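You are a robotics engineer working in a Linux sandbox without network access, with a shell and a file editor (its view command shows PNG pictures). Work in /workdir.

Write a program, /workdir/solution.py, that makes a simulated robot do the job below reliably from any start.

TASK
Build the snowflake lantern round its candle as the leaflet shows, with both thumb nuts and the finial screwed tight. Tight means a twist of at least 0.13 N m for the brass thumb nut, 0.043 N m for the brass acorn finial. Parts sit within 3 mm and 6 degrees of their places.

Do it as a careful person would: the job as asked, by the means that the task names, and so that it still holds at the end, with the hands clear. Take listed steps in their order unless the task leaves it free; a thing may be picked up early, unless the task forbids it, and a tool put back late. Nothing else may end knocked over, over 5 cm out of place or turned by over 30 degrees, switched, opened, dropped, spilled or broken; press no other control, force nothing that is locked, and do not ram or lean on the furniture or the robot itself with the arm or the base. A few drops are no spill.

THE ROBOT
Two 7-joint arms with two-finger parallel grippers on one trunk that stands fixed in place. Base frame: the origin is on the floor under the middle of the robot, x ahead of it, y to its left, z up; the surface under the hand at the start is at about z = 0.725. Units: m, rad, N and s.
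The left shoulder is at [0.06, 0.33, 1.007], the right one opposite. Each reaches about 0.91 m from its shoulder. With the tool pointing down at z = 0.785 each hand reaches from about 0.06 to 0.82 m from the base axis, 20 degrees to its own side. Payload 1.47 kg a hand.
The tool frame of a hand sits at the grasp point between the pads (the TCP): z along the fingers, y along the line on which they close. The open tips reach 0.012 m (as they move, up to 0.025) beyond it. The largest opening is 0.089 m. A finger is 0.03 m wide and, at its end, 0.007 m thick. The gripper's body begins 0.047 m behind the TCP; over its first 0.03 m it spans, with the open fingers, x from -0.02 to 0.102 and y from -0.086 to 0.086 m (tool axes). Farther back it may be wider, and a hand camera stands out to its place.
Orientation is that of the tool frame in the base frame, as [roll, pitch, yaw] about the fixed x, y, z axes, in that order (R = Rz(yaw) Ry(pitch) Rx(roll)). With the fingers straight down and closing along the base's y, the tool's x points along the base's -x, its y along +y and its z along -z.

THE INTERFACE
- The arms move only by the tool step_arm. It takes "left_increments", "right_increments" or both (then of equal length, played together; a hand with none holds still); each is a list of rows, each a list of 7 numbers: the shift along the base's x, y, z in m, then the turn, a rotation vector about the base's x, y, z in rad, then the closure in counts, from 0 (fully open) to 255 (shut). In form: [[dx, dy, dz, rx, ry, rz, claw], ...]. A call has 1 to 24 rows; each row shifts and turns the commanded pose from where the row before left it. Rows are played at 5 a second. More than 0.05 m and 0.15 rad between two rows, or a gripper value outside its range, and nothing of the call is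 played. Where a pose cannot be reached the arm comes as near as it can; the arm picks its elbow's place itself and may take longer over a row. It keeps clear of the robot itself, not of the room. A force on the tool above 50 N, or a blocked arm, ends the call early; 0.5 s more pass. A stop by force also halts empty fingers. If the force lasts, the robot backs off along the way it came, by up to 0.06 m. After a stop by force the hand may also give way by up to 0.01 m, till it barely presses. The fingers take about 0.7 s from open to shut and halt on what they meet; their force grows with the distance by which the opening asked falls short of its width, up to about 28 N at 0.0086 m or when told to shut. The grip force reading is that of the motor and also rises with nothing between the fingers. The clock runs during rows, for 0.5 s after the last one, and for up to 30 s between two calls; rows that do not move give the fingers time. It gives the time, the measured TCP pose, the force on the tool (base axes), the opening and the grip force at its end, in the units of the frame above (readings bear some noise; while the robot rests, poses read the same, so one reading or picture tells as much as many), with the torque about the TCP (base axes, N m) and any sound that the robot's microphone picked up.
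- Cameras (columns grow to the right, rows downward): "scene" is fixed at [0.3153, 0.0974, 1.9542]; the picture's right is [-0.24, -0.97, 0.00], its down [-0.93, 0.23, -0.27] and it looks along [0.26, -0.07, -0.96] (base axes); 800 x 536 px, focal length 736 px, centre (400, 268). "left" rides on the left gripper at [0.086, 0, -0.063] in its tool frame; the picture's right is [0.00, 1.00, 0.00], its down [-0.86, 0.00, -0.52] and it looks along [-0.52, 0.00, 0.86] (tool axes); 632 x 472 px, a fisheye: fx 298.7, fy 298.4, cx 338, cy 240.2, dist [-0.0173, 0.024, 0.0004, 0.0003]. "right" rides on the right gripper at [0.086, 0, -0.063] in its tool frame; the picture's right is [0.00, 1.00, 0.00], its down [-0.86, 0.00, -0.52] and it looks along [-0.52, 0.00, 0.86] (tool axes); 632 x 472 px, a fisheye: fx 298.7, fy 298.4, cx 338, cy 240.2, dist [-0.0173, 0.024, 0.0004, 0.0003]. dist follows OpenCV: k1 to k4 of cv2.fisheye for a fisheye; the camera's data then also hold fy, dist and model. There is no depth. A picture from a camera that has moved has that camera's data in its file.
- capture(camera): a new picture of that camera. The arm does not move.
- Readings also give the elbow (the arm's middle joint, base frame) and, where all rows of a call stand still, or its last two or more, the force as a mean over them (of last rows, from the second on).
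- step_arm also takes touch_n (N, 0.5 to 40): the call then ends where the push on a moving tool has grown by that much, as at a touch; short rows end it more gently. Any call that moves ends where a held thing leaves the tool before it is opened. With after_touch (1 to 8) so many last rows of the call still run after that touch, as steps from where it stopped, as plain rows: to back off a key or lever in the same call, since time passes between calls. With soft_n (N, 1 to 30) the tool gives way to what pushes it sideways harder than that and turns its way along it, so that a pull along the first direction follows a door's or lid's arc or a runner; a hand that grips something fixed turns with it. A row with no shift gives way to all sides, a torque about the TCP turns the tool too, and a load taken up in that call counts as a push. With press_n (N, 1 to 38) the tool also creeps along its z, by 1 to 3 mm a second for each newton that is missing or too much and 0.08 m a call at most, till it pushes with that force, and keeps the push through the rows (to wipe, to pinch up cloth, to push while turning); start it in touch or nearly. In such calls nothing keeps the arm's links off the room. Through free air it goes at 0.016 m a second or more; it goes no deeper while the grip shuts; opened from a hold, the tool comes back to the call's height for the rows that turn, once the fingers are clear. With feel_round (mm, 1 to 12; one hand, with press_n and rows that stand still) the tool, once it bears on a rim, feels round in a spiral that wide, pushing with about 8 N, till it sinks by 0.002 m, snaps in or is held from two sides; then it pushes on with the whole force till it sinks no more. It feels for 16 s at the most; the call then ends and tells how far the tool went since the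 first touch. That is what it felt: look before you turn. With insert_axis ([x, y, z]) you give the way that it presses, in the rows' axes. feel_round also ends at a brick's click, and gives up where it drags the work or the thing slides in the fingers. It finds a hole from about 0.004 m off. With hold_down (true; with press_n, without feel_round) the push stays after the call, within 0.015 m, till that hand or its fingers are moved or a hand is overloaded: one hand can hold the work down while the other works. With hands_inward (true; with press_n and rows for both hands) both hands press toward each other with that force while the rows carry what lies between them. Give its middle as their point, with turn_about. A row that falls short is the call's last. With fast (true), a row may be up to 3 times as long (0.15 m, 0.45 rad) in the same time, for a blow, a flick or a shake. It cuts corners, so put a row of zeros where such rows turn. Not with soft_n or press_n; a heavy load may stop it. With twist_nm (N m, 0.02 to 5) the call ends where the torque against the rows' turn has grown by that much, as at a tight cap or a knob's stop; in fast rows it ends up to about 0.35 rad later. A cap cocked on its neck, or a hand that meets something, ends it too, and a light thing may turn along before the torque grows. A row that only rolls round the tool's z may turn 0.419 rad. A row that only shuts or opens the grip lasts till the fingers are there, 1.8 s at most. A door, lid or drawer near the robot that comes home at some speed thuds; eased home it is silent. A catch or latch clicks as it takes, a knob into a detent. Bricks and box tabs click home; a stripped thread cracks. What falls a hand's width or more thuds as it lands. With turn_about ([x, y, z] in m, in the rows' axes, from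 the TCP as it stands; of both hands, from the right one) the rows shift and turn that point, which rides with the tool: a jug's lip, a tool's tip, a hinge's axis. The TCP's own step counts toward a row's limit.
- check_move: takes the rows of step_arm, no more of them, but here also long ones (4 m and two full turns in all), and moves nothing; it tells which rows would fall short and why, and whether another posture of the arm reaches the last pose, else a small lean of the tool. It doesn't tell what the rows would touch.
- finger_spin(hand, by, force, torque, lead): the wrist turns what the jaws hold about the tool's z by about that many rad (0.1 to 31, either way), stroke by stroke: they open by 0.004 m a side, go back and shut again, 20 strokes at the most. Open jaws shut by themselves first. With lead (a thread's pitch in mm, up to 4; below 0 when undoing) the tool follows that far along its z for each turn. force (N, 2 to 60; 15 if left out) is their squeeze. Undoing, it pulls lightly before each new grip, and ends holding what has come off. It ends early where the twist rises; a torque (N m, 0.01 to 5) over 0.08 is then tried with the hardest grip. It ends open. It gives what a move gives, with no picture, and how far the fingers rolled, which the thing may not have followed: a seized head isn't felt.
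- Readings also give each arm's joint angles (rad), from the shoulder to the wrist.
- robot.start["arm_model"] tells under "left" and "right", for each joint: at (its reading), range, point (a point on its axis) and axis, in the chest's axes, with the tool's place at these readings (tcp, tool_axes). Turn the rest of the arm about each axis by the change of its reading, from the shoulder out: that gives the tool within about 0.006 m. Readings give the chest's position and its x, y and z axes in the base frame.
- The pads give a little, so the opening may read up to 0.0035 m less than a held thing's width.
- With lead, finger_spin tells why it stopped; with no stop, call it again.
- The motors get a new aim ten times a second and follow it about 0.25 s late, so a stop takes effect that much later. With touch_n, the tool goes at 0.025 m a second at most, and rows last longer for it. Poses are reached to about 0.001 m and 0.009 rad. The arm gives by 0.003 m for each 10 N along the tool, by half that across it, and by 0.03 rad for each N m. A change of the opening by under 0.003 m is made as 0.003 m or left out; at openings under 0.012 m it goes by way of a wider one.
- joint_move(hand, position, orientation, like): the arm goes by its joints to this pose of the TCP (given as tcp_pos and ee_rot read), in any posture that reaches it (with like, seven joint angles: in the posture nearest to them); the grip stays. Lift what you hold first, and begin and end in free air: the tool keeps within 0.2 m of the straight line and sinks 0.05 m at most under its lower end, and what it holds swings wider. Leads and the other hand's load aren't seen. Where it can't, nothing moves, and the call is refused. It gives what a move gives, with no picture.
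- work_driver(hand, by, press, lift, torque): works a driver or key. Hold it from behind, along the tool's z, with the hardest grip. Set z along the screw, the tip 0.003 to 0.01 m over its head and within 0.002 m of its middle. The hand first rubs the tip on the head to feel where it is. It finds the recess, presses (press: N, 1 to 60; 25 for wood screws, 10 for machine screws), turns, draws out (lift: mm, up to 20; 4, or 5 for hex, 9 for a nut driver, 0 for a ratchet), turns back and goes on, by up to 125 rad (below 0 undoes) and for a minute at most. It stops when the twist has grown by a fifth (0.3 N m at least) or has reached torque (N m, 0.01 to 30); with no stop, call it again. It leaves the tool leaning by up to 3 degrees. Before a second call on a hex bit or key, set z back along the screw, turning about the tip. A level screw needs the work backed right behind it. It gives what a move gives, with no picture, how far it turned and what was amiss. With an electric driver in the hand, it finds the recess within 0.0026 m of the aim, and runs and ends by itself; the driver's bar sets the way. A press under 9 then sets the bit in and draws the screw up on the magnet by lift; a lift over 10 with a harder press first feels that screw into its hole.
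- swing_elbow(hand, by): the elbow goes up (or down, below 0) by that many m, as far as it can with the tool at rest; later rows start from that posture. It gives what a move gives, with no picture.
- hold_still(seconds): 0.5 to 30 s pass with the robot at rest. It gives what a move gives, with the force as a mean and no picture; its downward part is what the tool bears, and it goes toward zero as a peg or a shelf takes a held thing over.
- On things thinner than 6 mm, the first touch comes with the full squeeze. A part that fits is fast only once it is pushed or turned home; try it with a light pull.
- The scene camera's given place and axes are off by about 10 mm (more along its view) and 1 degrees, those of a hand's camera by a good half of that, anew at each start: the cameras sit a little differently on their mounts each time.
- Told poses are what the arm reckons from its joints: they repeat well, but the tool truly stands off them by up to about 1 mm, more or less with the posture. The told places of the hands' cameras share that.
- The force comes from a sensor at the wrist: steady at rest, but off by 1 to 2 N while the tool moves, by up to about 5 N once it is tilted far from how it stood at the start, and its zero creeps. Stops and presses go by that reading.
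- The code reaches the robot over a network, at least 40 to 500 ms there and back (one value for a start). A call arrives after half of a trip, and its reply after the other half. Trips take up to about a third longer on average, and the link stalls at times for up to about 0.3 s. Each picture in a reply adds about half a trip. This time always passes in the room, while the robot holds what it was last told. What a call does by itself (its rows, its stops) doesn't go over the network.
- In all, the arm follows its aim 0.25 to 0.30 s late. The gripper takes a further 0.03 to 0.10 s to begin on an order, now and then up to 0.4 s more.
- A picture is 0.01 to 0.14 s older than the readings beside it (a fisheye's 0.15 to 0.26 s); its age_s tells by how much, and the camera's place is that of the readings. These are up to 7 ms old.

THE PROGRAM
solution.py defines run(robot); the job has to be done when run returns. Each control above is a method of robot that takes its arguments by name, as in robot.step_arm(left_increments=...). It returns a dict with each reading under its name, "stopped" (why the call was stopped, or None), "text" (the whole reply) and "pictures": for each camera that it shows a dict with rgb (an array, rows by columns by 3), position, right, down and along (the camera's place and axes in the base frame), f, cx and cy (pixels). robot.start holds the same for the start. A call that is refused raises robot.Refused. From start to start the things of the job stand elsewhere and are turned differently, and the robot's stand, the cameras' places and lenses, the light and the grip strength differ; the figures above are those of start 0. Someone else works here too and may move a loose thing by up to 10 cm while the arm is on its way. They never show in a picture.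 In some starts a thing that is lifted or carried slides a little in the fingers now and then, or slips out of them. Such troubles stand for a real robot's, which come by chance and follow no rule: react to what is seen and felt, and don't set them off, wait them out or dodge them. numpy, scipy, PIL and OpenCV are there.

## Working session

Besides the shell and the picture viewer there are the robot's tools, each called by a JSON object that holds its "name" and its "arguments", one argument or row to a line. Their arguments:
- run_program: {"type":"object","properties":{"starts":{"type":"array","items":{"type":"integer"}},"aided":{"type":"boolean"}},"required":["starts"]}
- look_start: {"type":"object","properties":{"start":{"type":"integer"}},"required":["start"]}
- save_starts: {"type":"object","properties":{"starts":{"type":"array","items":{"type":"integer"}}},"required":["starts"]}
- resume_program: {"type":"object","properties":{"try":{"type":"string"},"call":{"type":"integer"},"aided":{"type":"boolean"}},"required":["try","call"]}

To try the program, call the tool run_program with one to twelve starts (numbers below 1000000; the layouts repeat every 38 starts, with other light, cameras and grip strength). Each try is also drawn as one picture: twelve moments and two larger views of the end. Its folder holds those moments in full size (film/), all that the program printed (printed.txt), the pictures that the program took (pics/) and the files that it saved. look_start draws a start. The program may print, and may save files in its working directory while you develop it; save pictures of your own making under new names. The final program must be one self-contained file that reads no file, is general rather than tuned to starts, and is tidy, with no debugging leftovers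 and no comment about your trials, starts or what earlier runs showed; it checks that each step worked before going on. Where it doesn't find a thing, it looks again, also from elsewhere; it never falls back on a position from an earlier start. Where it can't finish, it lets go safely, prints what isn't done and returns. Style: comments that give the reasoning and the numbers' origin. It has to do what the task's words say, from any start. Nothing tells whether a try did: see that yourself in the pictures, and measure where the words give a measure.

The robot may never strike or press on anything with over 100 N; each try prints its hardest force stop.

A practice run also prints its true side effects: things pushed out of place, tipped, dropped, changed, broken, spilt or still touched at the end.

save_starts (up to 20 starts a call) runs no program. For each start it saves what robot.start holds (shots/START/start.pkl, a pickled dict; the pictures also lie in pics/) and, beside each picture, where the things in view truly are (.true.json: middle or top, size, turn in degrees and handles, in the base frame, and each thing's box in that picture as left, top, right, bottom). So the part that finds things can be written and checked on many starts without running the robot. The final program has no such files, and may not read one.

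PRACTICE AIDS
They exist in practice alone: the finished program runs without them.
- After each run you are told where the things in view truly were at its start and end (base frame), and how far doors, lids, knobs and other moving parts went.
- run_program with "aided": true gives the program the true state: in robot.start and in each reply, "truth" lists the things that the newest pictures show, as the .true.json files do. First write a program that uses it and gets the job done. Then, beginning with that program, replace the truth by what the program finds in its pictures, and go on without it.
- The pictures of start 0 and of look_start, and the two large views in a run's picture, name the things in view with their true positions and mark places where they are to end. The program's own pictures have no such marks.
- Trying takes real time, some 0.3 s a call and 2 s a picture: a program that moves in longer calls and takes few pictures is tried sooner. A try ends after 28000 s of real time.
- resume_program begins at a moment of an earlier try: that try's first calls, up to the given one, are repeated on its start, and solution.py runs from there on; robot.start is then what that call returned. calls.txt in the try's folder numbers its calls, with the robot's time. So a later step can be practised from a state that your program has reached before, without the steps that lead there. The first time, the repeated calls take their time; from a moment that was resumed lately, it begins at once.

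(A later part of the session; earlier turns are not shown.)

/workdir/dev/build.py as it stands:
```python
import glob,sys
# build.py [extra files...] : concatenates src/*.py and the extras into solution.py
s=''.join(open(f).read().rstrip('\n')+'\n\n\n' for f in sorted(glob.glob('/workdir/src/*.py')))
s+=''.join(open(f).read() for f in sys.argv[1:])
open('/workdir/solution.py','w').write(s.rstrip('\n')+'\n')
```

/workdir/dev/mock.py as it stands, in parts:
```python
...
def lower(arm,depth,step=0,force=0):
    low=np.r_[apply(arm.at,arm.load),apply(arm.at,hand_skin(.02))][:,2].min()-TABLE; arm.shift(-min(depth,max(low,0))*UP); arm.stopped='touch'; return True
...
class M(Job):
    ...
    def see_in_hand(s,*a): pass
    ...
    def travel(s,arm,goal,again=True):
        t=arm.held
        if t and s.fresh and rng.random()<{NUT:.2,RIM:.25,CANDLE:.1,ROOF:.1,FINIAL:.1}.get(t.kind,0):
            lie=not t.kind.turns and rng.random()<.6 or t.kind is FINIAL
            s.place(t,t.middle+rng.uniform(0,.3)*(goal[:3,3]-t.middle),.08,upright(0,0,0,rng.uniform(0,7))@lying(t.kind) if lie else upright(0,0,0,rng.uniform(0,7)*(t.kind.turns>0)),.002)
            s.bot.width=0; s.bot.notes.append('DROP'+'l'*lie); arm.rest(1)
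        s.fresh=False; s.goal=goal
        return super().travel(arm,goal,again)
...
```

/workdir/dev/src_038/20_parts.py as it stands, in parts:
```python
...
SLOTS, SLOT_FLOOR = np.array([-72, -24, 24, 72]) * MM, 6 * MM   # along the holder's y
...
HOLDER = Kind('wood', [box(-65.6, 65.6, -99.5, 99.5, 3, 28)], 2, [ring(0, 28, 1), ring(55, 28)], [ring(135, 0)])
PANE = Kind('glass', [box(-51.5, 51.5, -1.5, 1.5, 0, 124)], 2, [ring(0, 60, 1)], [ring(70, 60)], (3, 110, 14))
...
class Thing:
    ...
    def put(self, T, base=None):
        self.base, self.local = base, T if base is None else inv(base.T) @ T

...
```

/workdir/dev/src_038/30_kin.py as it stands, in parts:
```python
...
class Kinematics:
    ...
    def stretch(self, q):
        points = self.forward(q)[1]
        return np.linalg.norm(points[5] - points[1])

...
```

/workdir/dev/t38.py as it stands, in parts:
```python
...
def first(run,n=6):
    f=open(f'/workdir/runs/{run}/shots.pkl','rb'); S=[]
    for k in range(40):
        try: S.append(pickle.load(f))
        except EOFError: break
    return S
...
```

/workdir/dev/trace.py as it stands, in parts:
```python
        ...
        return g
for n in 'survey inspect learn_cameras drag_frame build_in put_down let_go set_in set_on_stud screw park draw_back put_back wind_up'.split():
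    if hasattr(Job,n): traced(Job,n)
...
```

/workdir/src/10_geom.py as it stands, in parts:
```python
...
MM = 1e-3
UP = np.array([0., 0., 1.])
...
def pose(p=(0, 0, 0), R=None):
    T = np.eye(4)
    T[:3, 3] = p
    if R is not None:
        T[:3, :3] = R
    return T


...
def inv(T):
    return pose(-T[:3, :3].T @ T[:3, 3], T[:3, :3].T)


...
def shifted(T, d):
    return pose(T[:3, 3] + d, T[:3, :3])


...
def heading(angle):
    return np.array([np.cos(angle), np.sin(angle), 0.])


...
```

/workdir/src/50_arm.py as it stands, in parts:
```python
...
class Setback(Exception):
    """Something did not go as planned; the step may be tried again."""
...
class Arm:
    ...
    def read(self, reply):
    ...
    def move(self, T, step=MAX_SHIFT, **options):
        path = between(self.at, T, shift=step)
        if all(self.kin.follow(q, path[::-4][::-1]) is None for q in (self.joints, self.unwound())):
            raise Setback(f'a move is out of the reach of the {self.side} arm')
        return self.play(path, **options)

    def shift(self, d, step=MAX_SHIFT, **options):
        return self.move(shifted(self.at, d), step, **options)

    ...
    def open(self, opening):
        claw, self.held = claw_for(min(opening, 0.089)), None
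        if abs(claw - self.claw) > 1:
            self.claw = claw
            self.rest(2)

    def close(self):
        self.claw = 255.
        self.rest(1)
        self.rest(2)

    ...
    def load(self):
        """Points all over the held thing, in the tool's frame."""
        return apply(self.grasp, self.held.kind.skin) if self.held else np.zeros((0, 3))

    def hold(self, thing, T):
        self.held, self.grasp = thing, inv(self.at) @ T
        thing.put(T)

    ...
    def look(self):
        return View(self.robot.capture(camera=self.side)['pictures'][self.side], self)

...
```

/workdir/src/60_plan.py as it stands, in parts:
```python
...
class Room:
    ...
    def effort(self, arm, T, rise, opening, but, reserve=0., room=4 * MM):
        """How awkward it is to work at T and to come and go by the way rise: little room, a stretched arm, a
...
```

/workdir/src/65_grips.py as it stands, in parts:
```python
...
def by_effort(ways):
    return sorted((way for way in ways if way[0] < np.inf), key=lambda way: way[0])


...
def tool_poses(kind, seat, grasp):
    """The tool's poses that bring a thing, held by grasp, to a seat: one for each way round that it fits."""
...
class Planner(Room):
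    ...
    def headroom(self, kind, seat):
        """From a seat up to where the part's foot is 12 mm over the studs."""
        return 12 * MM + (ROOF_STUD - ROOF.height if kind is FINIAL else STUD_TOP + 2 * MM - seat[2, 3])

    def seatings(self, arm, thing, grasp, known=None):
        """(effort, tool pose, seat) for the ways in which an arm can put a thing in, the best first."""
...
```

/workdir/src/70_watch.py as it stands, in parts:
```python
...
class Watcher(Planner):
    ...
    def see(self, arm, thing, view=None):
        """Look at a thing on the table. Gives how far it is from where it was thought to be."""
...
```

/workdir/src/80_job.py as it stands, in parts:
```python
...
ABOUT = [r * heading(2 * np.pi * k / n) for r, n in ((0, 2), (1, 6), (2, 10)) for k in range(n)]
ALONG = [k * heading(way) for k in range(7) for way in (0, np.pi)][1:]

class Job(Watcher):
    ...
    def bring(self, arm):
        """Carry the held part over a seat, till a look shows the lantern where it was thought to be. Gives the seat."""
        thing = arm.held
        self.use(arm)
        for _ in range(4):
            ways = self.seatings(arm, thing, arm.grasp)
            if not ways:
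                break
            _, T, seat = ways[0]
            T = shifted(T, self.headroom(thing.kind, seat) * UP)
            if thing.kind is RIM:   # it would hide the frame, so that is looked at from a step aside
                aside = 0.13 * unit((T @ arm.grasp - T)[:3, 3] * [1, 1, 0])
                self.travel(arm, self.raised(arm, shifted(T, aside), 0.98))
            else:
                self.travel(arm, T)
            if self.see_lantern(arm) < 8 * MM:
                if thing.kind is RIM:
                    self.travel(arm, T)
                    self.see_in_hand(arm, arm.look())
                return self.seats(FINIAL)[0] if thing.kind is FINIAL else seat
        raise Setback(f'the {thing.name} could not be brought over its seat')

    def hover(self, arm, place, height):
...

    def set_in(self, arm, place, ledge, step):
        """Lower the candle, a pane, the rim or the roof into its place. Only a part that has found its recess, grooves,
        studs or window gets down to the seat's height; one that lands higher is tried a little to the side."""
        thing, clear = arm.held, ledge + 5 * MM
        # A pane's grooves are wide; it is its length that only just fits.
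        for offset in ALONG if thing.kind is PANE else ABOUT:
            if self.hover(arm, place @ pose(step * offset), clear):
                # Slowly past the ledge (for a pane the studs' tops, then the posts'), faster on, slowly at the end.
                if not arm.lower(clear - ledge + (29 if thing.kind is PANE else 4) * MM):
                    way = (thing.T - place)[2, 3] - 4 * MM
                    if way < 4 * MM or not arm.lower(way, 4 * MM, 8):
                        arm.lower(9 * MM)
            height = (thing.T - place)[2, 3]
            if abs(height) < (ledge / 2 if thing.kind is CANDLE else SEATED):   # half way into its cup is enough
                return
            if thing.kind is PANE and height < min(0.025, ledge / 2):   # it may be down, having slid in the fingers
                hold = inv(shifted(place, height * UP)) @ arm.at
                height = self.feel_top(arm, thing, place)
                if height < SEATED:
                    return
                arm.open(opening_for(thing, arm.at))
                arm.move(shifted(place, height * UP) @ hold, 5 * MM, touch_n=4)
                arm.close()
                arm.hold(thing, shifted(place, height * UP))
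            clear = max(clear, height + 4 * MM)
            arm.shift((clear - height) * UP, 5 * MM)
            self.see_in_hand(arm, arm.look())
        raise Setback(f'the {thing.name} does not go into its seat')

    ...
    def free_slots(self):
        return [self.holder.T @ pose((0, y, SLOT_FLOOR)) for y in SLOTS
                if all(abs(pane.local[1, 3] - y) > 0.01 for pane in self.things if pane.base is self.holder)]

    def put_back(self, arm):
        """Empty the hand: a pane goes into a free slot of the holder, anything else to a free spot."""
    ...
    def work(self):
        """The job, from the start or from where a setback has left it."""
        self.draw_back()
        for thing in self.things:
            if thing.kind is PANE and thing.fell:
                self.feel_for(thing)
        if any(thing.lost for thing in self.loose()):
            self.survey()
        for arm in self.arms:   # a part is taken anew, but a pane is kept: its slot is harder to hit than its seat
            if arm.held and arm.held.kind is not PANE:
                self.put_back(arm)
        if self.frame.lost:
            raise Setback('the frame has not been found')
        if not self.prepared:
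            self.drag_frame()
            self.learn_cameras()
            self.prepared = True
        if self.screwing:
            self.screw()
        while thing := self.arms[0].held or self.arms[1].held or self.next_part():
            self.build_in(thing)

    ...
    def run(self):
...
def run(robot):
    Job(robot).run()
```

```bash
cd /workdir && cat src/65_grips.py
```

```text
# ---------------------------------------------------------------- choosing grips

ORDER = (CANDLE, PANE, RIM, NUT, ROOF, FINIAL)   # as on the leaflet
HOVER = 0.045   # the hand stands this far back from a grip while it looks
# With how much tilt a thing may be let go to stand, and to lie: well short of where it would fall the other way.
RIGHTS_ITSELF = {NUT: (.5, .3), ROOF: (.65, 0), CANDLE: (.1, 0), FINIAL: (.05, 0), RIM: (0, 0)}
# Choices of lean, roll, skew and aside (see grips).
PLAIN = ([0], [0], [0], [0])
LEANED = ([-.3, .3, -.55, .55, -.8, -.92], [0], [0], [0, -5 * MM, 5 * MM])
# A pane can't be stood anywhere else; where it is far off it is tipped by the 3 degrees that its slot allows.
FOR_PANES = ([0, -.2, .2, -.4, .4], [0, -.055, .055], [0], [0])


def by_effort(ways):
    return sorted((way for way in ways if way[0] < np.inf), key=lambda way: way[0])


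def contrived(thing):
    """The choices for a thing that is far off or hemmed in. Only a round thing can be taken out of square, and a
    small one that lies even by its ends."""
    skews = [0] if thing.kind.turns else [0, -.17, .17]
    if thing.lies:
        skews = [0] if thing.kind is CANDLE else np.arange(-4, 6) * np.pi / 10
    rolls = [0] if thing.kind is RIM else [0, -.17, .17]
    return [0, -.3, .3, -.55, .55, -.75, -.92], rolls, skews, [0, -8 * MM, 8 * MM]


def skewed(thing, T):
    """Whether the fingers take a lying thing out of square; their friction may then keep it so."""
    return thing.lies and abs(T[:3, 1] @ thing.T[:3, 2]) > .2


def width_for(thing, T):
    return np.ptp(thing.kind.shape.points @ thing.T[:3, :3].T @ T[:3, 1]) if skewed(thing, T) else thing.kind.width


def opening_for(thing, T):
    """Room to spare on either side; more for the candle, and for a pane, which leans in its slot."""
    return round(width_for(thing, T) + (0.026 if thing.kind in (CANDLE, PANE) else 0.018), 3)


def way_out(thing, T):
    """The shift by which the hand comes to a grip and leaves it. A pane has to go along its own plane."""
    return 0.038 * unit(UP - T[2, 1] * T[:3, 1]) if thing.kind is PANE else -HOVER * T[:3, 2]


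def pinches(thing, arm):
    """Where the fingers can close on a thing, and along which line."""
    kind, quarters, middle = thing.kind, np.arange(4) * np.pi / 2, thing.kind.held_at * UP
    if thing.lies:
        return [(apply(thing.T, middle), sign * unit(np.cross(thing.T[:3, 2], UP))) for sign in (1, -1)]
    if not kind.turns:
        out, point = thing.middle - arm.kin.shoulder, spot_of(kind, thing.T) + middle
        return [(point, heading(np.arctan2(out[1], out[0]) + k * np.pi / 6)) for k in range(12)]
    if kind is FRAME:
        ways = [(POST_AT * 2 ** .5 * heading(a + np.pi / 4), b) for a in quarters for b in quarters]
    elif kind is RIM:
        ways = [(BAR_AT * heading(a), a + b) for a in quarters for b in (0, np.pi)]
    else:
        ways = [(0, a + np.pi / 2) for a in quarters[::4 // kind.turns]]
    return [(apply(thing.T, point + middle), thing.T[:3, :3] @ heading(a)) for point, a in ways]


def grips(thing, arm, lean, roll, skew, aside):
    """Tool poses that hold a thing, each with how far the finger tips go past the point that they hold. lean turns
    them about the line on which the fingers close, so the pads stay flat on it; above 0 it lowers the camera. roll and
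    skew turn that line out of level and out of square, which the thing follows when the pads close. aside is how far
    from the pads' middle they take it, toward the camera."""
    kind = thing.kind
    depth = min(kind.depth, 5 * MM) if thing.lies and kind is not CANDLE else kind.depth
    for held, line in pinches(thing, arm):
        yaw = np.arctan2(line[1], line[0]) - np.pi / 2 + skew
        pivot = apply(thing.T, 11 * MM * UP) if kind is PANE else held   # a pane tips about its slot
        T = (pose(pivot, rotation((roll + np.arcsin(line[2])) * heading(yaw)))
             @ tool(held - pivot, yaw, lean_toward(heading(yaw), lean)))
        reach, half = finger_reach(width_for(thing, T)), opening_for(thing, T) / 2 + 7.3 * MM
        T = T @ pose((-aside, 0, depth - reach))
        corners = [(x, y, reach) for x in (-0.016, 0.016) for y in (-half, half)]
        if kind is ROOF:   # the fingers stay over its slope, which begins at 38 mm
            T = shifted(T, max(0, 39.5 * MM - apply(inv(thing.T) @ T, corners)[:, 2].min()) * thing.T[:3, 2])
        T = shifted(T, max(0, TABLE + 1.5 * MM - apply(T, corners)[:, 2].min()) * UP)
        # The line on which a lying thing touches the pads has to be well on them; an upright one's reaches higher.
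        x, _, z = apply(inv(T), held)
        if kind is PANE or abs(x) < 13 * MM and reach - z > (2.5 * MM if thing.lies else -1.5 * MM):
            yield T, reach - z


def gripped(thing, T):
    """A thing's pose in the frame of the tool that has closed on it at T: the pads centre it and turn it square."""
    kind, grasp = thing.kind, inv(T) @ thing.T
    if skewed(thing, T):
        return grasp
    point = kind.held_at * UP
    if kind in (RIM, FRAME):   # held by the bar or post next to the finger tips
        tips = apply(inv(grasp), 0.02 * UP)
        point = point + np.round(tips / POST_AT).clip(-1, 1) * [1, 1, 0] * (BAR_AT if kind is RIM else POST_AT)
    across = grasp[1, :3]   # the closing line in the thing's own frame
    square = np.round(across) if kind.turns else unit(across * [1, 1, 0])
    held = apply(grasp, point) * [1, 0, 1]
    R = grasp[:3, :3] @ turn_onto(square, across)
    return pose(held - R @ point, R)


def resting(kind, T):
    """How a thing comes to rest that is let go at T, just over the table."""
    spot = spot_of(kind, T)
    if kind.turns:
        return upright(*spot, yaw_of(T))
    if tilt_of(T) > 1:
        return upright(*spot, np.arctan2(T[1, 2], T[0, 2])) @ lying(kind)
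    return upright(*spot) if T[2, 2] > 0 else turned_over(kind, upright(*spot))


def setting(thing, grasp, tip):
    """(awkwardness, tool pose) to set a held thing down over the origin, or None. With tip it is turned a quarter
    toward upright. The table keeps the hand from leaning far, so it may have to be let go with some tilt left."""
    kind, ways, rests = thing.kind, [], [np.eye(3)]
    if thing.inverted and tip:
        rests = [rotation(sign * np.pi / 2 * grasp[1, :3]) for sign in (1, -1)]
    elif (thing.inverted or thing.lies) and not tip:
        rests = [turn_onto(thing.T[:3, 2], resting(kind, thing.T)[:3, 2]) @ thing.T[:3, :3]]
    hand = hand_skin(round(kind.width + 0.014, 3))
    for rest in rests:
        exact = pose(R=rest) @ inv(grasp)
        for tilt in np.arange(0, RIGHTS_ITSELF[kind][int(tilt_of(rest) > 1)] + .01, .05):
            T = exact @ nudge([0, 0, 0, 0, np.sign(exact[2, 0]) * -tilt, 0])
            foot, heights = apply(T @ grasp, kind.shape.points)[:, 2].min(), apply(T, hand)[:, 2]
            floor = min(foot, heights[hand[:, 2] > 0].min() - 1.5 * MM)
            if T[2, 2] < -.4 and heights[hand[:, 2] <= 0].min() - floor > 11 * MM and foot - floor < 7 * MM:
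                middle = apply(T @ grasp, kind.height / 2 * UP)
                ways.append((tilt + (foot - floor) / (10 * MM), shifted(T, -middle * [1, 1, 0] - floor * UP)))
    return next(((effort + tilt_of(T) ** 2, T) for effort, T in by_effort(ways)), None)


def tool_poses(kind, seat, grasp):
    """The tool's poses that bring a thing, held by grasp, to a seat: one for each way round that it fits."""
    if kind.turns:
        ways, first = 2 if kind is RIM else kind.turns, 0
    else:   # the hand with the candle only passes between the posts when it is square to them
        ways, first = 4 if kind is CANDLE else 8, yaw_of(seat) - yaw_and_lean(seat @ inv(grasp))[0]
    return [seat @ upright(0, 0, 0, first + 2 * np.pi * k / ways) @ inv(grasp) for k in range(ways)]


class Planner(Room):
    """Which arm takes a thing, and how. Parts go into the lantern with the fingers straight down; what can't be
    taken so, because it lies or is far off, is first put down at a better spot."""

    frame = None
    reserve = 0.   # of the arm's length, kept back while the job is only thought through

    def built(self, kind=None):
        return [thing for thing in self.things if thing.base is self.frame and kind in (None, thing.kind)]

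    def next_part(self):
        """Of like parts the farthest that can go straight in goes first, since it has the least choice of seats."""
        for kind in ORDER:
            loose = sorted((thing for thing in self.things if thing.kind is kind and thing.base is not self.frame),
                           key=lambda thing: -thing.middle[0])
            if loose:
                found = [thing for thing in loose if thing in self.others()]
                return next((thing for thing in found if self.direct(thing)), (found or loose)[0])
        return None

    def seats(self, kind):
        """The empty places for a kind of part, in the frame's own frame."""
        rim_top = POST_TOP + RIM.height
        places = {CANDLE: [pose(SEAT_FLOOR * UP)], RIM: [pose(POST_TOP * UP)],
                  PANE: [upright(0, 0, 0, k * np.pi / 2) @ pose((0, POST_AT, BASE_TOP)) for k in range(4)],
                  NUT: [pose((k * POST_AT, k * POST_AT, rim_top)) for k in (1, -1)],
                  ROOF: [pose((rim_top - ROOF_PLUG) * UP)],
                  FINIAL: [pose(apply(roof.local, ROOF.height * UP)) for roof in self.built(ROOF)]}
        return [seat for seat in places[kind]
                if all(np.linalg.norm((thing.local - seat)[:2, 3]) > 0.02 for thing in self.built(kind))]

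    def headroom(self, kind, seat):
        """From a seat up to where the part's foot is 12 mm over the studs."""
        return 12 * MM + (ROOF_STUD - ROOF.height if kind is FINIAL else STUD_TOP + 2 * MM - seat[2, 3])

    def seatings(self, arm, thing, grasp, known=None):
        """(effort, tool pose, seat) for the ways in which an arm can put a thing in, the best first."""
        known, ways, kind = {} if known is None else known, [], thing.kind
        but = [thing, *self.built(), *[self.frame] * (kind is NUT)]   # the fingers come near these by design
        for seat in self.seats(kind):
            for T in tool_poses(kind, self.frame.T @ seat, grasp):
                key = (arm.side, *np.round(T[:3].ravel(), 3))
                if key not in known:
                    known[key] = self.effort(arm, T, self.headroom(kind, seat) * UP, kind.width, but, self.reserve)
                ways.append((known[key], T, seat))
        return by_effort(ways)

    def picks(self, thing, choices, more=lambda T: 0):
        """(effort, arm, tool pose) for the ways of taking a thing, the best first. more gives a grip's further
        effort. Grips like one that has failed rank lower, and after two failures they are left out."""
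        ways = []
        for arm, (lean, roll, skew, aside) in product(self.arms, product(*choices)):
            for T, depth in grips(thing, arm, lean, roll, skew, aside):
                failures = sum(np.linalg.norm(rotvec(inv(T) @ failed)) < .5 for failed in thing.failed_grips)
                effort = np.inf if failures > 1 else more(T)
                if effort < np.inf:
                    effort += self.effort(arm, T, way_out(thing, T), opening_for(thing, T), [thing])
                ways.append((effort + failures + 100 * (thing.kind.depth - depth)
                             + abs(lean) + 4 * abs(roll) + abs(skew) + 30 * abs(aside), arm, T))
        return by_effort(ways)

    def direct(self, thing):
        """The best (arm, tool pose) to take a thing and put it straight in, or None."""
        if thing.lies or thing.inverted or thing.askew:
            return None
        known = {}
        for choices in [PLAIN, FOR_PANES] if thing.kind is PANE else [PLAIN]:
            ways = [(effort + more, arm, T) for effort, arm, T in self.picks(thing, choices)
                    for more, _, _ in self.seatings(arm, thing, gripped(thing, T), known)[:1]]
            if ways:
                return by_effort(ways)[0][1:]
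        return None

    def free_spots(self, thing, avoid=()):
        """Places on the near part of the table with room round them; first those near the thing and in the reach of
        both arms. avoid holds further points to keep off."""
        spots = np.array([(x, y, TABLE) for x in np.arange(0.3 + thing.kind.radius, 0.66, 0.02)
                          for y in np.arange(-0.5, 0.51, 0.02)])
        room = self.gap(spots, [thing], 0.3)
        if len(avoid):
            room = np.minimum(room, np.linalg.norm(spots[:, None, :2] - avoid[:, :2], axis=2).min(1))
        room -= thing.kind.height / 2 if thing.lies else thing.kind.radius
        cost = (np.linalg.norm(spots[:, :2] - [0.42, 0], axis=1) + .6 * np.linalg.norm(spots - thing.middle, axis=1)
                - 3 * np.minimum(room, 0.12))
        chosen = []
        for k in np.argsort(cost):
            if room[k] > 0.04 and all(np.linalg.norm(spots[k] - spot) > 0.07 for spot in chosen):
                chosen.append(spots[k])
        return chosen[:25]

    def puttings(self, arm, thing, T, spot):
        """The tool's pose T over the origin, brought to a spot and turned every way; the best first."""
        poses = [upright(*spot, yaw) @ T for yaw in np.arange(12) * np.pi / 6]
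        return [T for _, T in by_effort(
            (self.effort(arm, T, -HOVER * T[:3, 2], thing.kind.width + 0.014, [thing]), T) for T in poses)]

    def relay(self, thing, choices, then=None, tip=False, avoid=()):
        """(arm, grip, pose of the tool at which to let go) that bring a thing to where then() finds a roomy grip.
        To tip a thing, the hand takes it leaned one way and sets it down leaned the other way."""
        def setting_for(T):
            return setting(thing, gripped(thing, T), tip) or (np.inf, None)

        def roomy(arm, T, *_):
            return self.effort(arm, T, 2 * way_out(thing, T), opening_for(thing, T), [thing], room=0.012) < np.inf

        ways = self.picks(thing, choices, lambda T: setting_for(T)[0])
        ways = by_effort(way for arm in self.arms for way in [way for way in ways if way[1] is arm][:2])
        was, ways = thing.T, [(arm, T, gripped(thing, T), setting_for(T)[1]) for _, arm, T in ways]
        try:
            for spot in self.free_spots(thing, avoid) if ways else []:
                for arm, T, grasp, low in ways:
                    for put in self.puttings(arm, thing, low, spot)[:4]:
                        thing.put(resting(thing.kind, put @ grasp))
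                        if not then or (way := then()) and roomy(*way):
                            return arm, T, put
        finally:
            thing.put(was)
        return None

    def plan(self, thing):
        """(arm, grip, where to put the thing down or None if it goes straight to its seat), or None."""
        def direct():
            return self.direct(thing)

        def tipped():   # an inverted nut is first laid on its side
            return self.relay(thing, LEANED, tipped if thing.inverted else direct, tip=True)

        way = direct()
        if way or thing.kind is PANE:
            return way and (*way, None)
        then = tipped if thing.lies or thing.inverted else direct
        way = then is tipped and tipped()
        if not way and thing.kind is NUT and thing.lies and thing.fell:   # either end may be its top
            thing.put(turned_over(NUT, thing.T))
            way = tipped()
        for choices in (PLAIN, LEANED, contrived(thing)):
            way = way or self.relay(thing, choices, then)
        return way

    def put_aside(self, thing, swept):
        return self.relay(thing, PLAIN, avoid=swept) or self.relay(thing, LEANED, avoid=swept)

    def rehearse(self, shift=np.zeros(3), blockers=(), swept=()):
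        """Think the whole job through, with the blockers put aside and the frame shifted. True if it can be done."""
        saved, self.reserve = [(thing, thing.T, thing.base) for thing in self.things], 6 * MM
        try:
            for thing in blockers:
                way = self.put_aside(thing, swept)
                if not way:
                    return False
                thing.put(resting(thing.kind, way[2] @ gripped(thing, way[1])))
            self.frame.put(shifted(self.frame.T, shift))
            while thing := self.next_part():
                if thing.kind is PANE:
                    ways = filter(None, [self.direct(thing)])
                elif (not thing.lost and self.frame.distance(thing.middle[None]) < 0.15
                      and not (self.picks(thing, PLAIN) or self.picks(thing, LEANED))):
                    return False   # the lantern hems it in
                else:   # it can be put down and taken anew, so any plain grip will do
                    thing.put(upright(*thing.T[:2, 3], TABLE))
                    ways = [(arm, T) for arm in self.arms for T, _ in grips(thing, arm, 0, 0, 0, 0)]
                seats = (seat for arm, T in ways for *_, seat in self.seatings(arm, thing, gripped(thing, T)))
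                seat = next(seats, None)
                if seat is None:
                    return False
                thing.put(self.frame.T @ seat, self.frame)
            return True
        finally:
            self.reserve = 0.
            for thing, T, base in sorted(saved, key=lambda entry: entry[2] is not None):
                thing.put(T, base)

    def plan_drag(self):
        """A short drag of the frame to where the job can be done, as (arm, grip, shift, small parts in its way,
        points of the ground that it sweeps). Within 0.58 m of a shoulder an arm serves all four sides."""
        frame, ways = self.frame, []
        panes = np.mean([thing.middle for thing in self.things if thing.kind is PANE], axis=0)
        shoulder = min((arm.kin.shoulder for arm in self.arms), key=lambda p: np.linalg.norm(p - panes))
        foot = apply(frame.T, FRAME.skin[FRAME.skin[:, 2] < 0.01])
        for shift in [length * heading(k * np.pi / 12) for length in np.arange(0.03, 0.34, 0.02) for k in range(24)]:
            goal, length = frame.T[:3, 3] + shift, np.linalg.norm(shift)
            if goal[0] > 0.38 and np.linalg.norm((goal - shoulder)[:2]) < 0.58:
                swept = np.concatenate([foot + t * shift for t in np.linspace(0, 1, 2 + int(length / 0.03))])
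                blockers = [thing for thing in self.others(frame, *self.built())
                            if thing.distance(swept).min() < min(0.03, thing.distance(foot).min() - 2 * MM)]
                if not any(thing.kind in (HOLDER, PANE, LEAFLET) for thing in blockers):
                    room = self.gap(foot + shift, [frame, *self.built(), *blockers]).min()
                    ways.append((length + 0.1 * len(blockers) - room, shift, blockers, swept))
        picks = self.picks(frame, PLAIN)
        for _, shift, blockers, swept in by_effort(ways)[:40]:
            for _, arm, T in picks:
                if max(self.effort(arm, shifted(T, t * shift), HOVER * UP, opening_for(frame, T), [frame, *blockers])
                       for t in (1, .5)) < np.inf:
                    if self.rehearse(shift, blockers, swept):
                        return arm, T, shift, blockers, swept
                    break
        return None
```

```bash
cd /workdir && cat src/60_plan.py; cat dev/resume.py; ls dev
```

```text
# ---------------------------------------------------------------- keeping clear

class Room:
    """The things on the table, and how to get about between them."""

    def __init__(self, robot):
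        self.arms = Arm(robot, 'left'), Arm(robot, 'right')
        self.things = []

    def partner(self, arm):
        return self.arms[arm is self.arms[0]]

    def others(self, *but):
        return [thing for thing in self.things if thing not in but and not (thing.base or thing).lost]

    def obstacles(self, *but):
        """A thing that a picture has failed to show may well be there still, unless it fell."""
        return [thing for thing in self.things if thing not in but and not (thing.lost and thing.fell)]

    def gap(self, points, but=(), most=0.06):
        """From each point to the nearest thing."""
        gap = np.full(len(points), most)
        for thing in self.obstacles(*but):
            size = np.hypot(thing.kind.radius, thing.kind.height / 2)
            near = np.linalg.norm(points - thing.middle, axis=1) < size + most
            if near.any():
                gap[near] = np.minimum(gap[near], thing.distance(points[near]))
        return gap

    def clearance(self, arm, poses, joints, opening, but=(), load=np.zeros((0, 3))):
        """At each pose, how far the hand, its load (points in the tool's frame) and the arm are from any thing.
        It is 0 where the hand is too near the table."""
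        hand = hand_skin(round(opening, 3))
        points = np.array([apply(T, np.r_[hand, load]) for T in poses])
        gap = self.gap(points.reshape(-1, 3), but).reshape(len(poses), -1).min(1)
        gap[(points[:, :len(hand), 2] < TABLE + np.where(hand[:, 2] > 0, 0, 10) * MM).any(1)] = 0
        return np.minimum(gap, self.elbow_room(arm, joints))

    def elbow_room(self, arm, joints):
        """In each posture, how far the forearm and the wrist are from the table, any thing, or the column of the
        other arm (some 0.15 m thick)."""
        limbs = np.concatenate([arm.kin.limbs(q) for q in joints])
        column = np.linalg.norm((limbs - self.partner(arm).kin.shoulder)[:, :2], axis=1) - 0.075
        gap = np.min([self.gap(limbs, most=2 * LIMB), limbs[:, 2] - TABLE, column], axis=0)
        return gap.reshape(len(joints), -1).min(1) - LIMB

    def mind_arm(self, arm, T):
        """Before a short way down to T: the arm may stand otherwise than planned, and come too near something."""
        def cramped(room):
            q = arm.kin.solve(T, arm.joints)
            return q is not None and self.elbow_room(arm, [q])[0] < room

        if cramped(0.02):
            arm.raise_elbow(0.01)
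        if cramped(0):
            raise Setback(f'the {arm.side} forearm has no room')

    def room_for(self, arm, poses, joints):
        """The clearance of the hand as it is now."""
        return self.clearance(arm, poses, joints, arm.opening, [arm.held], arm.load)

    def effort(self, arm, T, rise, opening, but, reserve=0., room=4 * MM):
        """How awkward it is to work at T and to come and go by the way rise: little room, a stretched arm, a
        joint near its end or a forearm turned over. Infinite where it can't be done."""
        poses, joints = [shifted(T, t * rise) for t in (1, 0, .5)], []
        if any(np.linalg.norm((P - poses[0])[:3, 3]) < 0.05 and np.linalg.norm(rotvec(inv(P) @ T)) < .3
               for P in arm.barred):
            return np.inf
        for P in poses:
            joints.append(arm.kin.posture(P))
            q = joints[-1]
            if q is None or arm.kin.slack(q) < .2 or arm.kin.stretch(q) > STRETCH - reserve or abs(q[4]) > 2.2:
                return np.inf
        gap = self.clearance(arm, poses, joints, opening, but).min()
        if gap < room:
            return np.inf
        return (max(0, 1 - gap / 0.025) + max(0, max(map(arm.kin.stretch, joints)) - 0.62) / 0.04
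                + max(0, 1 - min(map(arm.kin.slack, joints))) / 3 + max(0, abs(joints[1][4]) - 1.2))

    def raised(self, arm, T, height):
        """T at a height, drawn toward the shoulder as far as the arm's length asks."""
        T = shifted(T, max(0, height - T[2, 3]) * UP)
        inward = unit((arm.kin.shoulder - T[:3, 3]) * [1, 1, 0])
        for _ in range(30):
            q = arm.kin.posture(T)
            if q is not None and arm.kin.stretch(q) <= STRETCH:
                break
            T = shifted(T, 0.01 * inward)
        return T

    def routes(self, arm, goal):
        """Paths to a pose, with their joints: straight where it is near, else over the top of everything."""
        hangs = (arm.at[2, 3] - apply(arm.at, arm.load)[:, 2]).max(initial=0.03)
        tops = [apply(t.T, t.kind.skin)[:, 2].max() for t in self.obstacles(arm.held) if t.kind is not LEAFLET]
        safe = max([TABLE + STUD_TOP] + tops) + 0.035 + hangs
        near = np.linalg.norm((goal[:3, 3] - arm.at[:3, 3])[:2]) < 0.12 or min(goal[2, 3], arm.at[2, 3]) > safe
        turn = np.sign(wrap(yaw_and_lean(goal)[0] - yaw_and_lean(arm.at)[0])) or 1
        # High up the arm seldom has the length or the room for a leaned hand, so it leans on the way down.
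        plumb = [tool(T[:3, 3], yaw_and_lean(T)[0]) for T in (arm.at, goal)]
        a, b = (self.raised(arm, T, safe) for T in plumb)
        stops = [[]] * int(near) + [[a, b], [self.raised(arm, T, safe + 0.06) for T in plumb]]
        # Where the leaflet is in the way of a turning hand, the turn is made nearer to the robot.
        inward = 0.12 * unit((arm.kin.shoulder - (arm.at[:3, 3] + goal[:3, 3]) / 2) * [1, 1, 0])
        stops.append([a, shifted(a, inward), shifted(b, inward), b])
        # A stretched arm can't rise straight up; behind the lantern it may have to swerve as it does.
        for aside in np.outer((.35, -.35, .7, -.7), np.cross(UP, inward)):
            stops.append([self.raised(arm, shifted(T, aside), safe) for T in plumb])
        if max(tilt_of(arm.at), tilt_of(goal)) > .1:   # between tall things it has to keep its lean
            up, down = (self.raised(arm, T, safe) for T in (arm.at, goal))
            leave, come = (T @ pose(-0.06 * UP) for T in (arm.at, goal))
            stops += [[leave, a, b, come], [up, down], [up, a, b, down], [up, b], [a, down]]
        for via in stops:
            via = [arm.at, *via, goal]
            for laps in (0, -turn, turn):   # the last joint may have to go the long way round
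                legs = zip(via, via[1:], laps * (np.arange(len(via)) == len(via) // 2 - 1))
                path = [T for start, end, extra in legs if extra or abs(start - end).max() > 1e-4
                        for T in between(start, end, extra)] or [goal]
                joints = arm.kin.follow(arm.unwound(), path)
                if joints is not None and arm.kin.slack(joints[-1]) > .1:
                    yield path, joints
                    break

    def jump(self, arm, joints):
        """Go by the joints, if there is room for the hand to swing out as it does then. True if it went."""
        trail = np.linspace(arm.joints, joints, 20)
        poses = [arm.kin.forward(q)[0] for q in trail]
        gaps = self.room_for(arm, poses, trail)
        if (gaps >= np.minimum(0.035, gaps[0] + 3 * MM * np.arange(20))).all() and gaps[0] > 0.01:
            with suppress(arm.robot.Refused):
                arm.jump(poses[-1] if np.linalg.norm(poses[-1] - arm.at) > .02 else arm.at, joints)
                return True
        return False

    def travel(self, arm, goal, again=True):
        """Go to a pose in free air."""
        if arm.unwound() is not arm.joints:   # only a move by joints unwinds the shoulder
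            self.jump(arm, arm.unwound())
        arm.raise_elbow()
        routes = []
        for path, joints in self.routes(arm, goal):
            # Only near its ends need a path come close to anything.
            ends = np.min([[np.linalg.norm(T[:3, 3] - E[:3, 3]) for T in path] for E in (arm.at, goal)], 0)
            share = (self.room_for(arm, path, joints) / np.minimum(0.03, 0.004 + ends / 4)).min()
            plain = abs(joints[-1][4]) < 2.3 and abs(joints[-1][2]) < 1.2
            if share >= 1 and plain and arm.reaches(path):
                return arm.play(path)
            routes.append((min(share, 1), plain, path))
        for share, plain, path in sorted(routes, key=lambda route: -route[0]):
            if share > (.3 if again else .1) and not (share == 1 and plain) and arm.reaches(path):
                if not (arm.play(path) if share > .3 else arm.play(path, touch_n=6)):   # a narrow way is felt along
                    raise Setback(f'the {arm.side} hand touched something on its way')
                return True
        if not again:
            arm.barred.append(goal)
            raise Setback(f'no free way for the {arm.side} arm')
        # The arm may have got into a posture that no straight way leads out of.
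        for T in (arm.at, goal):
            q = arm.kin.posture(self.raised(arm, tool(T[:3, 3], yaw_and_lean(T)[0]), TABLE + 0.3))
            if q is not None and arm.kin.slack(q) > .1 and self.jump(arm, q):
                break
        return self.travel(arm, goal, again=False)

    def back_away(self, arm):
        """Draw the hand straight back, or its load straight up, till it is clear of everything."""
        for _ in range(9):
            if arm.at[2, 3] > TABLE + 0.08 and self.room_for(arm, [arm.at], [arm.joints])[0] > 0.012:
                return
            with suppress(Setback):   # at the arm's full length there may be no further way back
                arm.shift(0.02 * (UP if arm.held else -arm.at[:3, 2]), 10 * MM)

    def facing(self, arm, p, turn):
        """Fingers down at p, the camera looking outward and then turned right by so much. The last joint has its
        ends just where that turn is nil."""
        out = np.asarray(p) - arm.kin.shoulder
        return tool(p, np.arctan2(out[1], out[0]) - turn)

    def park(self, arm):
        """To the arm's own side, out of the other one's way."""
        home = self.facing(arm, (0.36, 0.55 * np.sign(arm.kin.shoulder[1]), 1.06), np.pi / 2)
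        if np.linalg.norm(arm.at[:3, 3] - home[:3, 3]) > 0.01:
            self.travel(arm, home)

    def use(self, arm):
        """One arm works at a time."""
        self.park(self.partner(arm))

# ======== DEV RESUME: dev/res.txt holds: run, look index, names to mark built, names to mark fallen
def restore(robot):
    cfg=eval(open('/workdir/dev/res.txt').read()); S=[]
    f=open(f"/workdir/runs/{cfg['run']}/shots.pkl",'rb')
    while True:
        try: S.append(pickle.load(f))
        except EOFError: break
    S=[s for s in S if int(s['tag'])<=cfg['call']]
    spy=Spy(robot); spy.start={**pickle.load(open('/workdir/shots/0/start.pkl','rb')),**robot.start}
    J=Job(spy); named=lambda n:next(t for t in J.things if t.name==n)
    for t,(n,T,b,lost,held) in zip(J.things,S[-1]['things']): t.put(T); t.lost=lost
    for t,(n,T,b,lost,held) in zip(J.things,S[-1]['things']):
        if b: t.put(T,named(b))
    for n in cfg.get('built',[]):
        t=next(t for t,s in zip(J.things,S[-1]['things']) if t.name==n and (s[4] or n!='pane')); t.put(min((J.frame.T@s for s in J.seats(t.kind)),key=lambda P:np.linalg.norm((P-t.T)[:2,3])),J.frame); t.lost=False
    for n in cfg.get('fell',[]): named(n).lost=named(n).fell=True
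    if J.built(RIM): J.frame.kind=CAGE
    for a in J.arms:
        s=[s for s in S if s['h']==a.side][-1]; a.mount=s['mount']; a.balance=s['balance']
    J.prepared=True; J.named=named; NOW[1]=cfg['call']
    return J,cfg
class Stop(Exception): pass
def run(robot):
    try:
        J,cfg=restore(robot)
        if cfg.get('until'):
            bi=J.build_in
            def build_in(t):
                if t.name.split()[-1]==cfg['until']: raise Stop
                bi(t)
            J.build_in=build_in
        if cfg.get('script'): exec(open('/workdir/dev/'+cfg['script']).read(),globals(),dict(J=J,cfg=cfg))
        else: J.run()
        log('END')
    except Stop: log('END')
    except Exception: log(traceback.format_exc()); builtins.print('CRASH',traceback.format_exc()[-300:])
armshots.py
ba1.pkl
ba1.py
ba2.pkl
ba2.py
ba3.pkl
ba3.py
ba4.py
balls.txt
base.py
build.py
hook.py
lg.sh
m2.py
mc.sh
mock.py
mock0.py
mont.py
mounts.pkl
mounts2.pkl
mv.py
off.py
res.txt
resume.py
s_blind.py
s_drop.py
s_flip.py
sh.py
sh.sh
slips.py
src_027
src_034
src_038
sum.py
survey.py
t1.py
t10.py
t11.py
t12.py
t13.py
t14.py
t15.py
t16.py
t17.py
t18.py
t19.py
t2.py
t20.py
t21.py
t22.py
t23.py
t24.py
t3.py
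t30.py
t31.py
t32.py
t33.py
t34.py
t35.py
t36.py
t37.py
t38.py
t4.py
t40.py
t41.py
t42.py
t43.py
t44.py
t5.py
t6.py
t7.py
t8.py
t9.py
top.py
tr.py
trace.py
vis.py
vis0.py
```

```bash
cd /workdir && cat src/30_kin.py; cat dev/s_blind.py; cat dev/mc.sh
```

```text
# ---------------------------------------------------------------- kinematics

DOWN = np.diag([-1., 1., -1.])   # fingers down, closing along y, the camera on the near (-x) side
MAX_SHIFT, MAX_TURN = 0.04, 0.14   # per row, a little under the interface's limits
LIMB = 0.063      # half the thickness of the forearm and the wrist, with 8 mm to spare
STRETCH = 0.640   # from shoulder to wrist, 9 mm short of the straight arm


def tool(p, yaw=0., lean=(0, 0, 0)):
    """Fingers down, the camera looking along yaw; the whole is then leaned by a level rotation vector."""
    return pose(p, rotation(lean) @ rotation(yaw * UP) @ DOWN)


def lean_toward(direction, angle):
    """The lean that swings the finger tips toward a level direction."""
    return np.cross(unit(direction * [1, 1, 0]), UP) * angle


def yaw_and_lean(T):
    lean = lean_toward(T[:3, 2], np.arccos(np.clip(-T[2, 2], -1, 1)))
    return yaw_of(rotation(-lean) @ T[:3, :3] @ DOWN), lean


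def between(A, B, laps=0, shift=MAX_SHIFT, turn=MAX_TURN):
    """Poses from A (left out) to B; laps adds whole turns of yaw, to go the long way round."""
    (yaw0, lean0), (yaw1, lean1) = yaw_and_lean(A), yaw_and_lean(B)
    spin, way = wrap(yaw1 - yaw0) + 2 * np.pi * laps, B[:3, 3] - A[:3, 3]
    n = int(max(1, np.ceil(np.linalg.norm(way) / shift),
                np.ceil((abs(spin) + np.linalg.norm(lean1 - lean0)) / turn)))
    return [tool(A[:3, 3] + t * way, yaw0 + t * spin, lean0 + t * (lean1 - lean0)) for t in np.arange(1, n + 1) / n]


class Kinematics:
    def __init__(self, model, chest):
        self.at, self.range = np.array(model['at']), np.array(model['range'])
        self.points, self.axes = np.array(model['point']) + chest, unit(np.array(model['axis']))
        u, _, vt = np.linalg.svd(np.array(model['tool_axes']).T)
        self.tcp = pose(np.array(model['tcp']) + chest, u @ vt)
        self.shoulder, self.roll = self.points[0], self.axes[6] @ self.tcp[:3, 2]   # the last joint's sense about z
        self.skew = np.cross(np.eye(3)[None], self.axes[:, None])

    def forward(self, q):
        """The tool's pose and the joints' points and axes."""
        d = (q - self.at)[:, None, None]
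        turns = np.eye(3) + np.sin(d) * self.skew + (1 - np.cos(d)) * self.skew @ self.skew
        R, p, points, axes = np.eye(3), np.zeros(3), np.empty((7, 3)), np.empty((7, 3))
        for i in range(7):
            points[i], axes[i] = R @ self.points[i] + p, R @ self.axes[i]
            R = R @ turns[i]
            p = points[i] - R @ self.points[i]
        return pose(p, R) @ self.tcp, points, axes

    def solve(self, T, q, steps=8, raise_elbow=False):
        """The joints nearest to q that reach T, limits aside; None if there are none."""
        q = np.array(q, float)
        for _ in range(steps):
            now, points, axes = self.forward(q)
            error = np.r_[T[:3, 3] - now[:3, 3], .3 * rotvec(T[:3, :3] @ now[:3, :3].T)]
            if np.linalg.norm(error) < .3 * MM:
                return q
            J = np.c_[np.cross(axes, now[:3, 3] - points), .3 * axes].T
            if raise_elbow:   # with the third joint at zero the elbow stands straight up
                J[:, 2] = 0
            step = J.T @ np.linalg.solve(J @ J.T + 1e-5 * np.eye(6), error)
            q += step / max(1, abs(step).max() / .4)
        return None

    def slack(self, q):
        """How far the joints are from their ends, in rad. Past 2.75 the elbow folds the hand into the arm."""
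        return min((q - self.range[:, 0]).min(), (self.range[:, 1] - q).min(), 2.75 - q[3])

    def stretch(self, q):
        points = self.forward(q)[1]
        return np.linalg.norm(points[5] - points[1])

    def posture(self, T):
        """The elbow-up joints that reach T, or None."""
        side, out = np.sign(self.axes[0, 2]), T[:3, 3] - 0.247 * T[:3, 2] - self.shoulder
        if np.linalg.norm(out) > 0.74:   # upper arm, forearm and wrist offset add up to 0.725 m
            return None
        azimuth = np.arctan2(out[1], out[0])
        seed = [side * azimuth, .5, 0, 1.6, 0, 1.1, -side * (np.pi + yaw_and_lean(T)[0] - azimuth)]
        q = self.solve(T, seed, 20, raise_elbow=True)
        return None if q is None else np.r_[q[:6], wrap(q[6])]

    def follow(self, q, poses):
        """The joints along a path, or None; like the robot, it takes the least joint motion."""
        trail, least = [], min(.03, self.slack(q) - .05)   # a path may begin with a joint at its end
        for T in poses:
            q = self.solve(T, q)
            if q is None or self.slack(q) < least:
                return None
            trail.append(q)
        return trail

    def limbs(self, q):
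        """The middles of balls of LIMB radius that cover the forearm, the yoke that holds the wrist from the outer
        side, and the wrist (measured in the scene camera's pictures)."""
        T, points, axes = self.forward(q)
        back = axes[4] * np.sign(axes[4] @ (points[3] - points[5]))
        outward = unit(np.cross(T[:3, 3] - points[5], T[:3, 2])) * np.sign(self.shoulder[1])
        forearm = np.array([(300, 0), (240, 0), (180, 0), (125, 35), (65, 60), (0, 60), (0, 0)]) * MM
        return np.r_[points[5] + forearm @ [back, outward], [apply(T, -0.245 * UP)]]


tr=J.track; cnt=[0]
def track(views,thing,J=J,tr=tr,cnt=cnt):
    if thing is J.frame and any(a.held for a in J.arms) and cnt[0]<1:
        cnt[0]+=1; return False
    return tr(views,thing)
J.track=track
J.run()
#!/bin/bash
# mc.sh SEED
cd /workdir; export OMP_NUM_THREADS=1
timeout 560 python dev/mock.py 0 38 2 $1 > /tmp/m0.txt 2>&1 & timeout 560 python dev/mock.py 1 38 2 $1 > /tmp/m1.txt 2>&1; wait
cat /tmp/m0.txt /tmp/m1.txt | sed -E 's/(\[[^]]*\] )(\1)+/\1x /g' | awk '{n++; if (NF>3 || $3+0>60) print} END{print n" runs"}'
```

```bash
cd /workdir && python - <<'E'
p='src/80_job.py'; s=open(p).read()
s=s.replace("ALONG = [k * heading(way) for k in range(7) for way in (0, np.pi)][1:]","ALONG = [k * heading(way) for k in range(12) for way in (0, np.pi)][1:]")
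s=s.replace("""            ways = self.seatings(arm, thing, arm.grasp)
            if not ways:""","""            ways = self.seatings(arm, thing, arm.grasp, reach=3 * MM)   # things may stand farther off than planned
            if not ways:""")
s=s.replace("""    def set_in(self, arm, place, ledge, step):""","""    def true_up(self, arm):
        \"\"\"No picture shows whether a pane has swung in the fingers. It is stood on the holder beside a free slot,
        where it rights itself as they loosen.\"\"\"
        pane, rise = arm.held, 0.04 * UP
        spots = [slot @ pose((0, 0.01, HOLDER.height - SLOT_FLOOR)) for slot in self.free_slots()]
        for _, T, spot in by_effort((self.effort(arm, T, rise, 0.012, [pane]), T, spot)
                                    for spot in spots for T in tool_poses(PANE, spot, arm.grasp))[:1]:
            self.travel(arm, shifted(T, rise))
            if self.see(arm, self.holder) < 5 * MM and arm.lower(0.05):
                arm.open(0.012)
                arm.move(T, 3 * MM, touch_n=4)
                arm.close()
                arm.hold(pane, spot)
                arm.shift(rise, 10 * MM)

    def set_in(self, arm, place, ledge, step):""")
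s=s.replace("""            self.see_in_hand(arm, arm.look())
        raise Setback(f'the {thing.name} does not go into its seat')""","""            self.see_in_hand(arm, arm.look())
        if thing.kind is PANE:
            self.true_up(arm)
        raise Setback(f'the {thing.name} does not go into its seat')""")
s=s.replace("""            if arm.held and arm.held.kind is not PANE:
                self.put_back(arm)""","""            if arm.held and not (arm.held.kind is PANE and self.seatings(arm, arm.held, arm.grasp, reach=3 * MM)):
                self.put_back(arm)""")
open(p,'w').write(s)
p='src/65_grips.py'; s=open(p).read()
s=s.replace('''    def seatings(self, arm, thing, grasp, known=None):
        """(effort, tool pose, seat) for the ways in which an arm can put a thing in, the best first."""''','''    def seatings(self, arm, thing, grasp, known=None, reach=0.):
        """(effort, tool pose, seat) for the ways in which an arm can put a thing in, the best first. reach is how much
        farther than in a plan the arm may stretch."""''')
s=s.replace('''                    known[key] = self.effort(arm, T, self.headroom(kind, seat) * UP, kind.width, but, self.reserve)
''','''                    rise = self.headroom(kind, seat) * UP
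                    known[key] = self.effort(arm, T, rise, kind.width, but, self.reserve - reach)
''')
open(p,'w').write(s)
E
cat > dev/s_hold.py <<'E'
S=[]; f=open(f"/workdir/runs/{cfg['run']}/shots.pkl",'rb')
while True:
    try: S.append(pickle.load(f))
    except EOFError: break
s=[s for s in S if int(s['tag'])<=cfg['call']][-1]
arm=next(a for a in J.arms if a.side==s['h'])
for t,e in zip(J.things,s['things']):
    if e[4]: arm.held=t; arm.grasp=inv(s['at'])@e[1]; arm.claw=255.; t.put(arm.at@arm.grasp); t.lost=False
if cfg.get('first'): exec(cfg['first'])
J.run()
E
sed -i "s/set_in set_on_stud screw/true_up set_in set_on_stud screw/" dev/trace.py
echo "dict(run='047_start164',call=246,until='rim',script='s_hold.py',first='J.true_up(arm)')" > dev/res.txt
python dev/build.py dev/trace.py dev/resume.py
```

```text
(no output)
```

{"name": "resume_program", "arguments": {
  "try": "047_start164",
  "call": 246,
  "aided": true
}}

```text
start 164: the program ran to its end; ended at 430 s after 0 calls; force stops 0; side effects: lantern pane2 is still touched; picture: runs/048_start164/film.png
truly, at the start (base frame, m): red lantern frame middle [0.566, -0.135, 0.81], turned 70.0 degrees; cream church candle middle [0.614, 0.023, 0.772], turned 4.0 degrees; snowflake pane middle [0.568, 0.131, 0.793], turned -90.0 degrees; snowflake pane middle [0.616, 0.131, 0.793], turned -90.0 degrees; snowflake pane middle [0.659, 0.131, 0.793], turned -90.0 degrees; snowflake pane middle [0.707, 0.13, 0.793], turned -90.0 degrees; red top rim middle [0.51, -0.413, 0.731], turned -163.0 degrees; green lantern roof middle [0.597, 0.28, 0.761], turned 173.0 degrees; brass thumb nut middle [0.632, -0.333, 0.732], turned 98.0 degrees; brass thumb nut middle [0.845, -0.348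, 0.732], turned -126.0 degrees; brass acorn finial middle [0.4, 0.136, 0.737], turned -12.0 degrees
truly, at the end (base frame, m): red lantern frame middle [0.566, -0.135, 0.81], turned 70.0 degrees; cream church candle middle [0.566, -0.134, 0.785], turned -109.0 degrees; snowflake pane middle [0.568, 0.131, 0.793], turned -90.0 degrees; snowflake pane middle [0.616, 0.131, 0.793], turned -90.0 degrees; snowflake pane middle [0.584, -0.082, 0.948], turned 159.0 degrees; snowflake pane middle [0.513, -0.115, 0.807], turned 70.0 degrees; red top rim middle [0.51, -0.413, 0.731], turned -163.0 degrees; green lantern roof middle [0.597, 0.28, 0.761], turned 173.0 degrees; brass thumb nut middle [0.632, -0.333, 0.732], turned 98.0 degrees; brass thumb nut middle [0.845, -0.348, 0.732], turned -126.0 degrees; brass acorn finial middle [0.4, 0.136, 0.737], turned -12.0 degrees; pane holder middle [0.637, 0.131, 0.739], turned -90.0 degrees; snowflake lantern leaflet middle [0.882, -0.099, 0.858], turned -90.0 degrees
CRASH pt'): exec(open('/workdir/dev/'+cfg['script']).read(),globals(),dict(J=J,cfg=cfg))
                          ~~~~^^^^^^^^^^^^^^^^^^^^^^^^^^^^^^^^^^^^^^^^^^^^^^^^^^^^^^^^^^^^^^^^^^^^^^^^
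  File "<string>", line 6, in <module>
  File "<string>", line 6, in <genexpr>
NameError: name 's' is not defined
```

```bash
cd /workdir && sed -i "s/read(),globals(),dict(J=J,cfg=cfg))/read(),{**globals(),'J':J,'cfg':cfg})/" dev/resume.py && python dev/build.py dev/trace.py dev/resume.py
```

```text
(no output)
```

{"name": "resume_program", "arguments": {
  "try": "047_start164",
  "call": 246,
  "aided": true
}}

```text
start 164: the program ran to its end; ended at 769 s after 173 calls; force stops 0; side effects: none; picture: runs/049_start164/film.png
truly, at the start (base frame, m): red lantern frame middle [0.566, -0.135, 0.81], turned 70.0 degrees; cream church candle middle [0.614, 0.023, 0.772], turned 4.0 degrees; snowflake pane middle [0.568, 0.131, 0.793], turned -90.0 degrees; snowflake pane middle [0.616, 0.131, 0.793], turned -90.0 degrees; snowflake pane middle [0.659, 0.131, 0.793], turned -90.0 degrees; snowflake pane middle [0.707, 0.13, 0.793], turned -90.0 degrees; red top rim middle [0.51, -0.413, 0.731], turned -163.0 degrees; green lantern roof middle [0.597, 0.28, 0.761], turned 173.0 degrees; brass thumb nut middle [0.632, -0.333, 0.732], turned 98.0 degrees; brass thumb nut middle [0.845, -0.348, 0.732], turned -126.0 degrees; brass acorn finial middle [0.4, 0.136, 0.737], turned -12.0 degrees
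truly, at the end (base frame, m): red lantern frame middle [0.565, -0.132, 0.81], turned 72.0 degrees; cream church candle middle [0.564, -0.131, 0.785], turned -107.0 degrees; snowflake pane middle [0.547, -0.185, 0.807], turned 162.0 degrees; snowflake pane middle [0.618, -0.15, 0.807], turned 72.0 degrees; snowflake pane middle [0.583, -0.079, 0.807], turned 162.0 degrees; snowflake pane middle [0.511, -0.114, 0.807], turned 72.0 degrees; red top rim middle [0.51, -0.413, 0.731], turned -163.0 degrees; green lantern roof middle [0.597, 0.28, 0.761], turned 173.0 degrees; brass thumb nut middle [0.632, -0.333, 0.732], turned 98.0 degrees; brass thumb nut middle [0.845, -0.348, 0.732], turned -126.0 degrees; brass acorn finial middle [0.4, 0.136, 0.737], turned -12.0 degrees; snowflake lantern leaflet middle [0.882, -0.099, 0.858], turned -90.0 degrees; pane holder middle [0.637, 0.129, 0.739], turned -90.0 degrees
```

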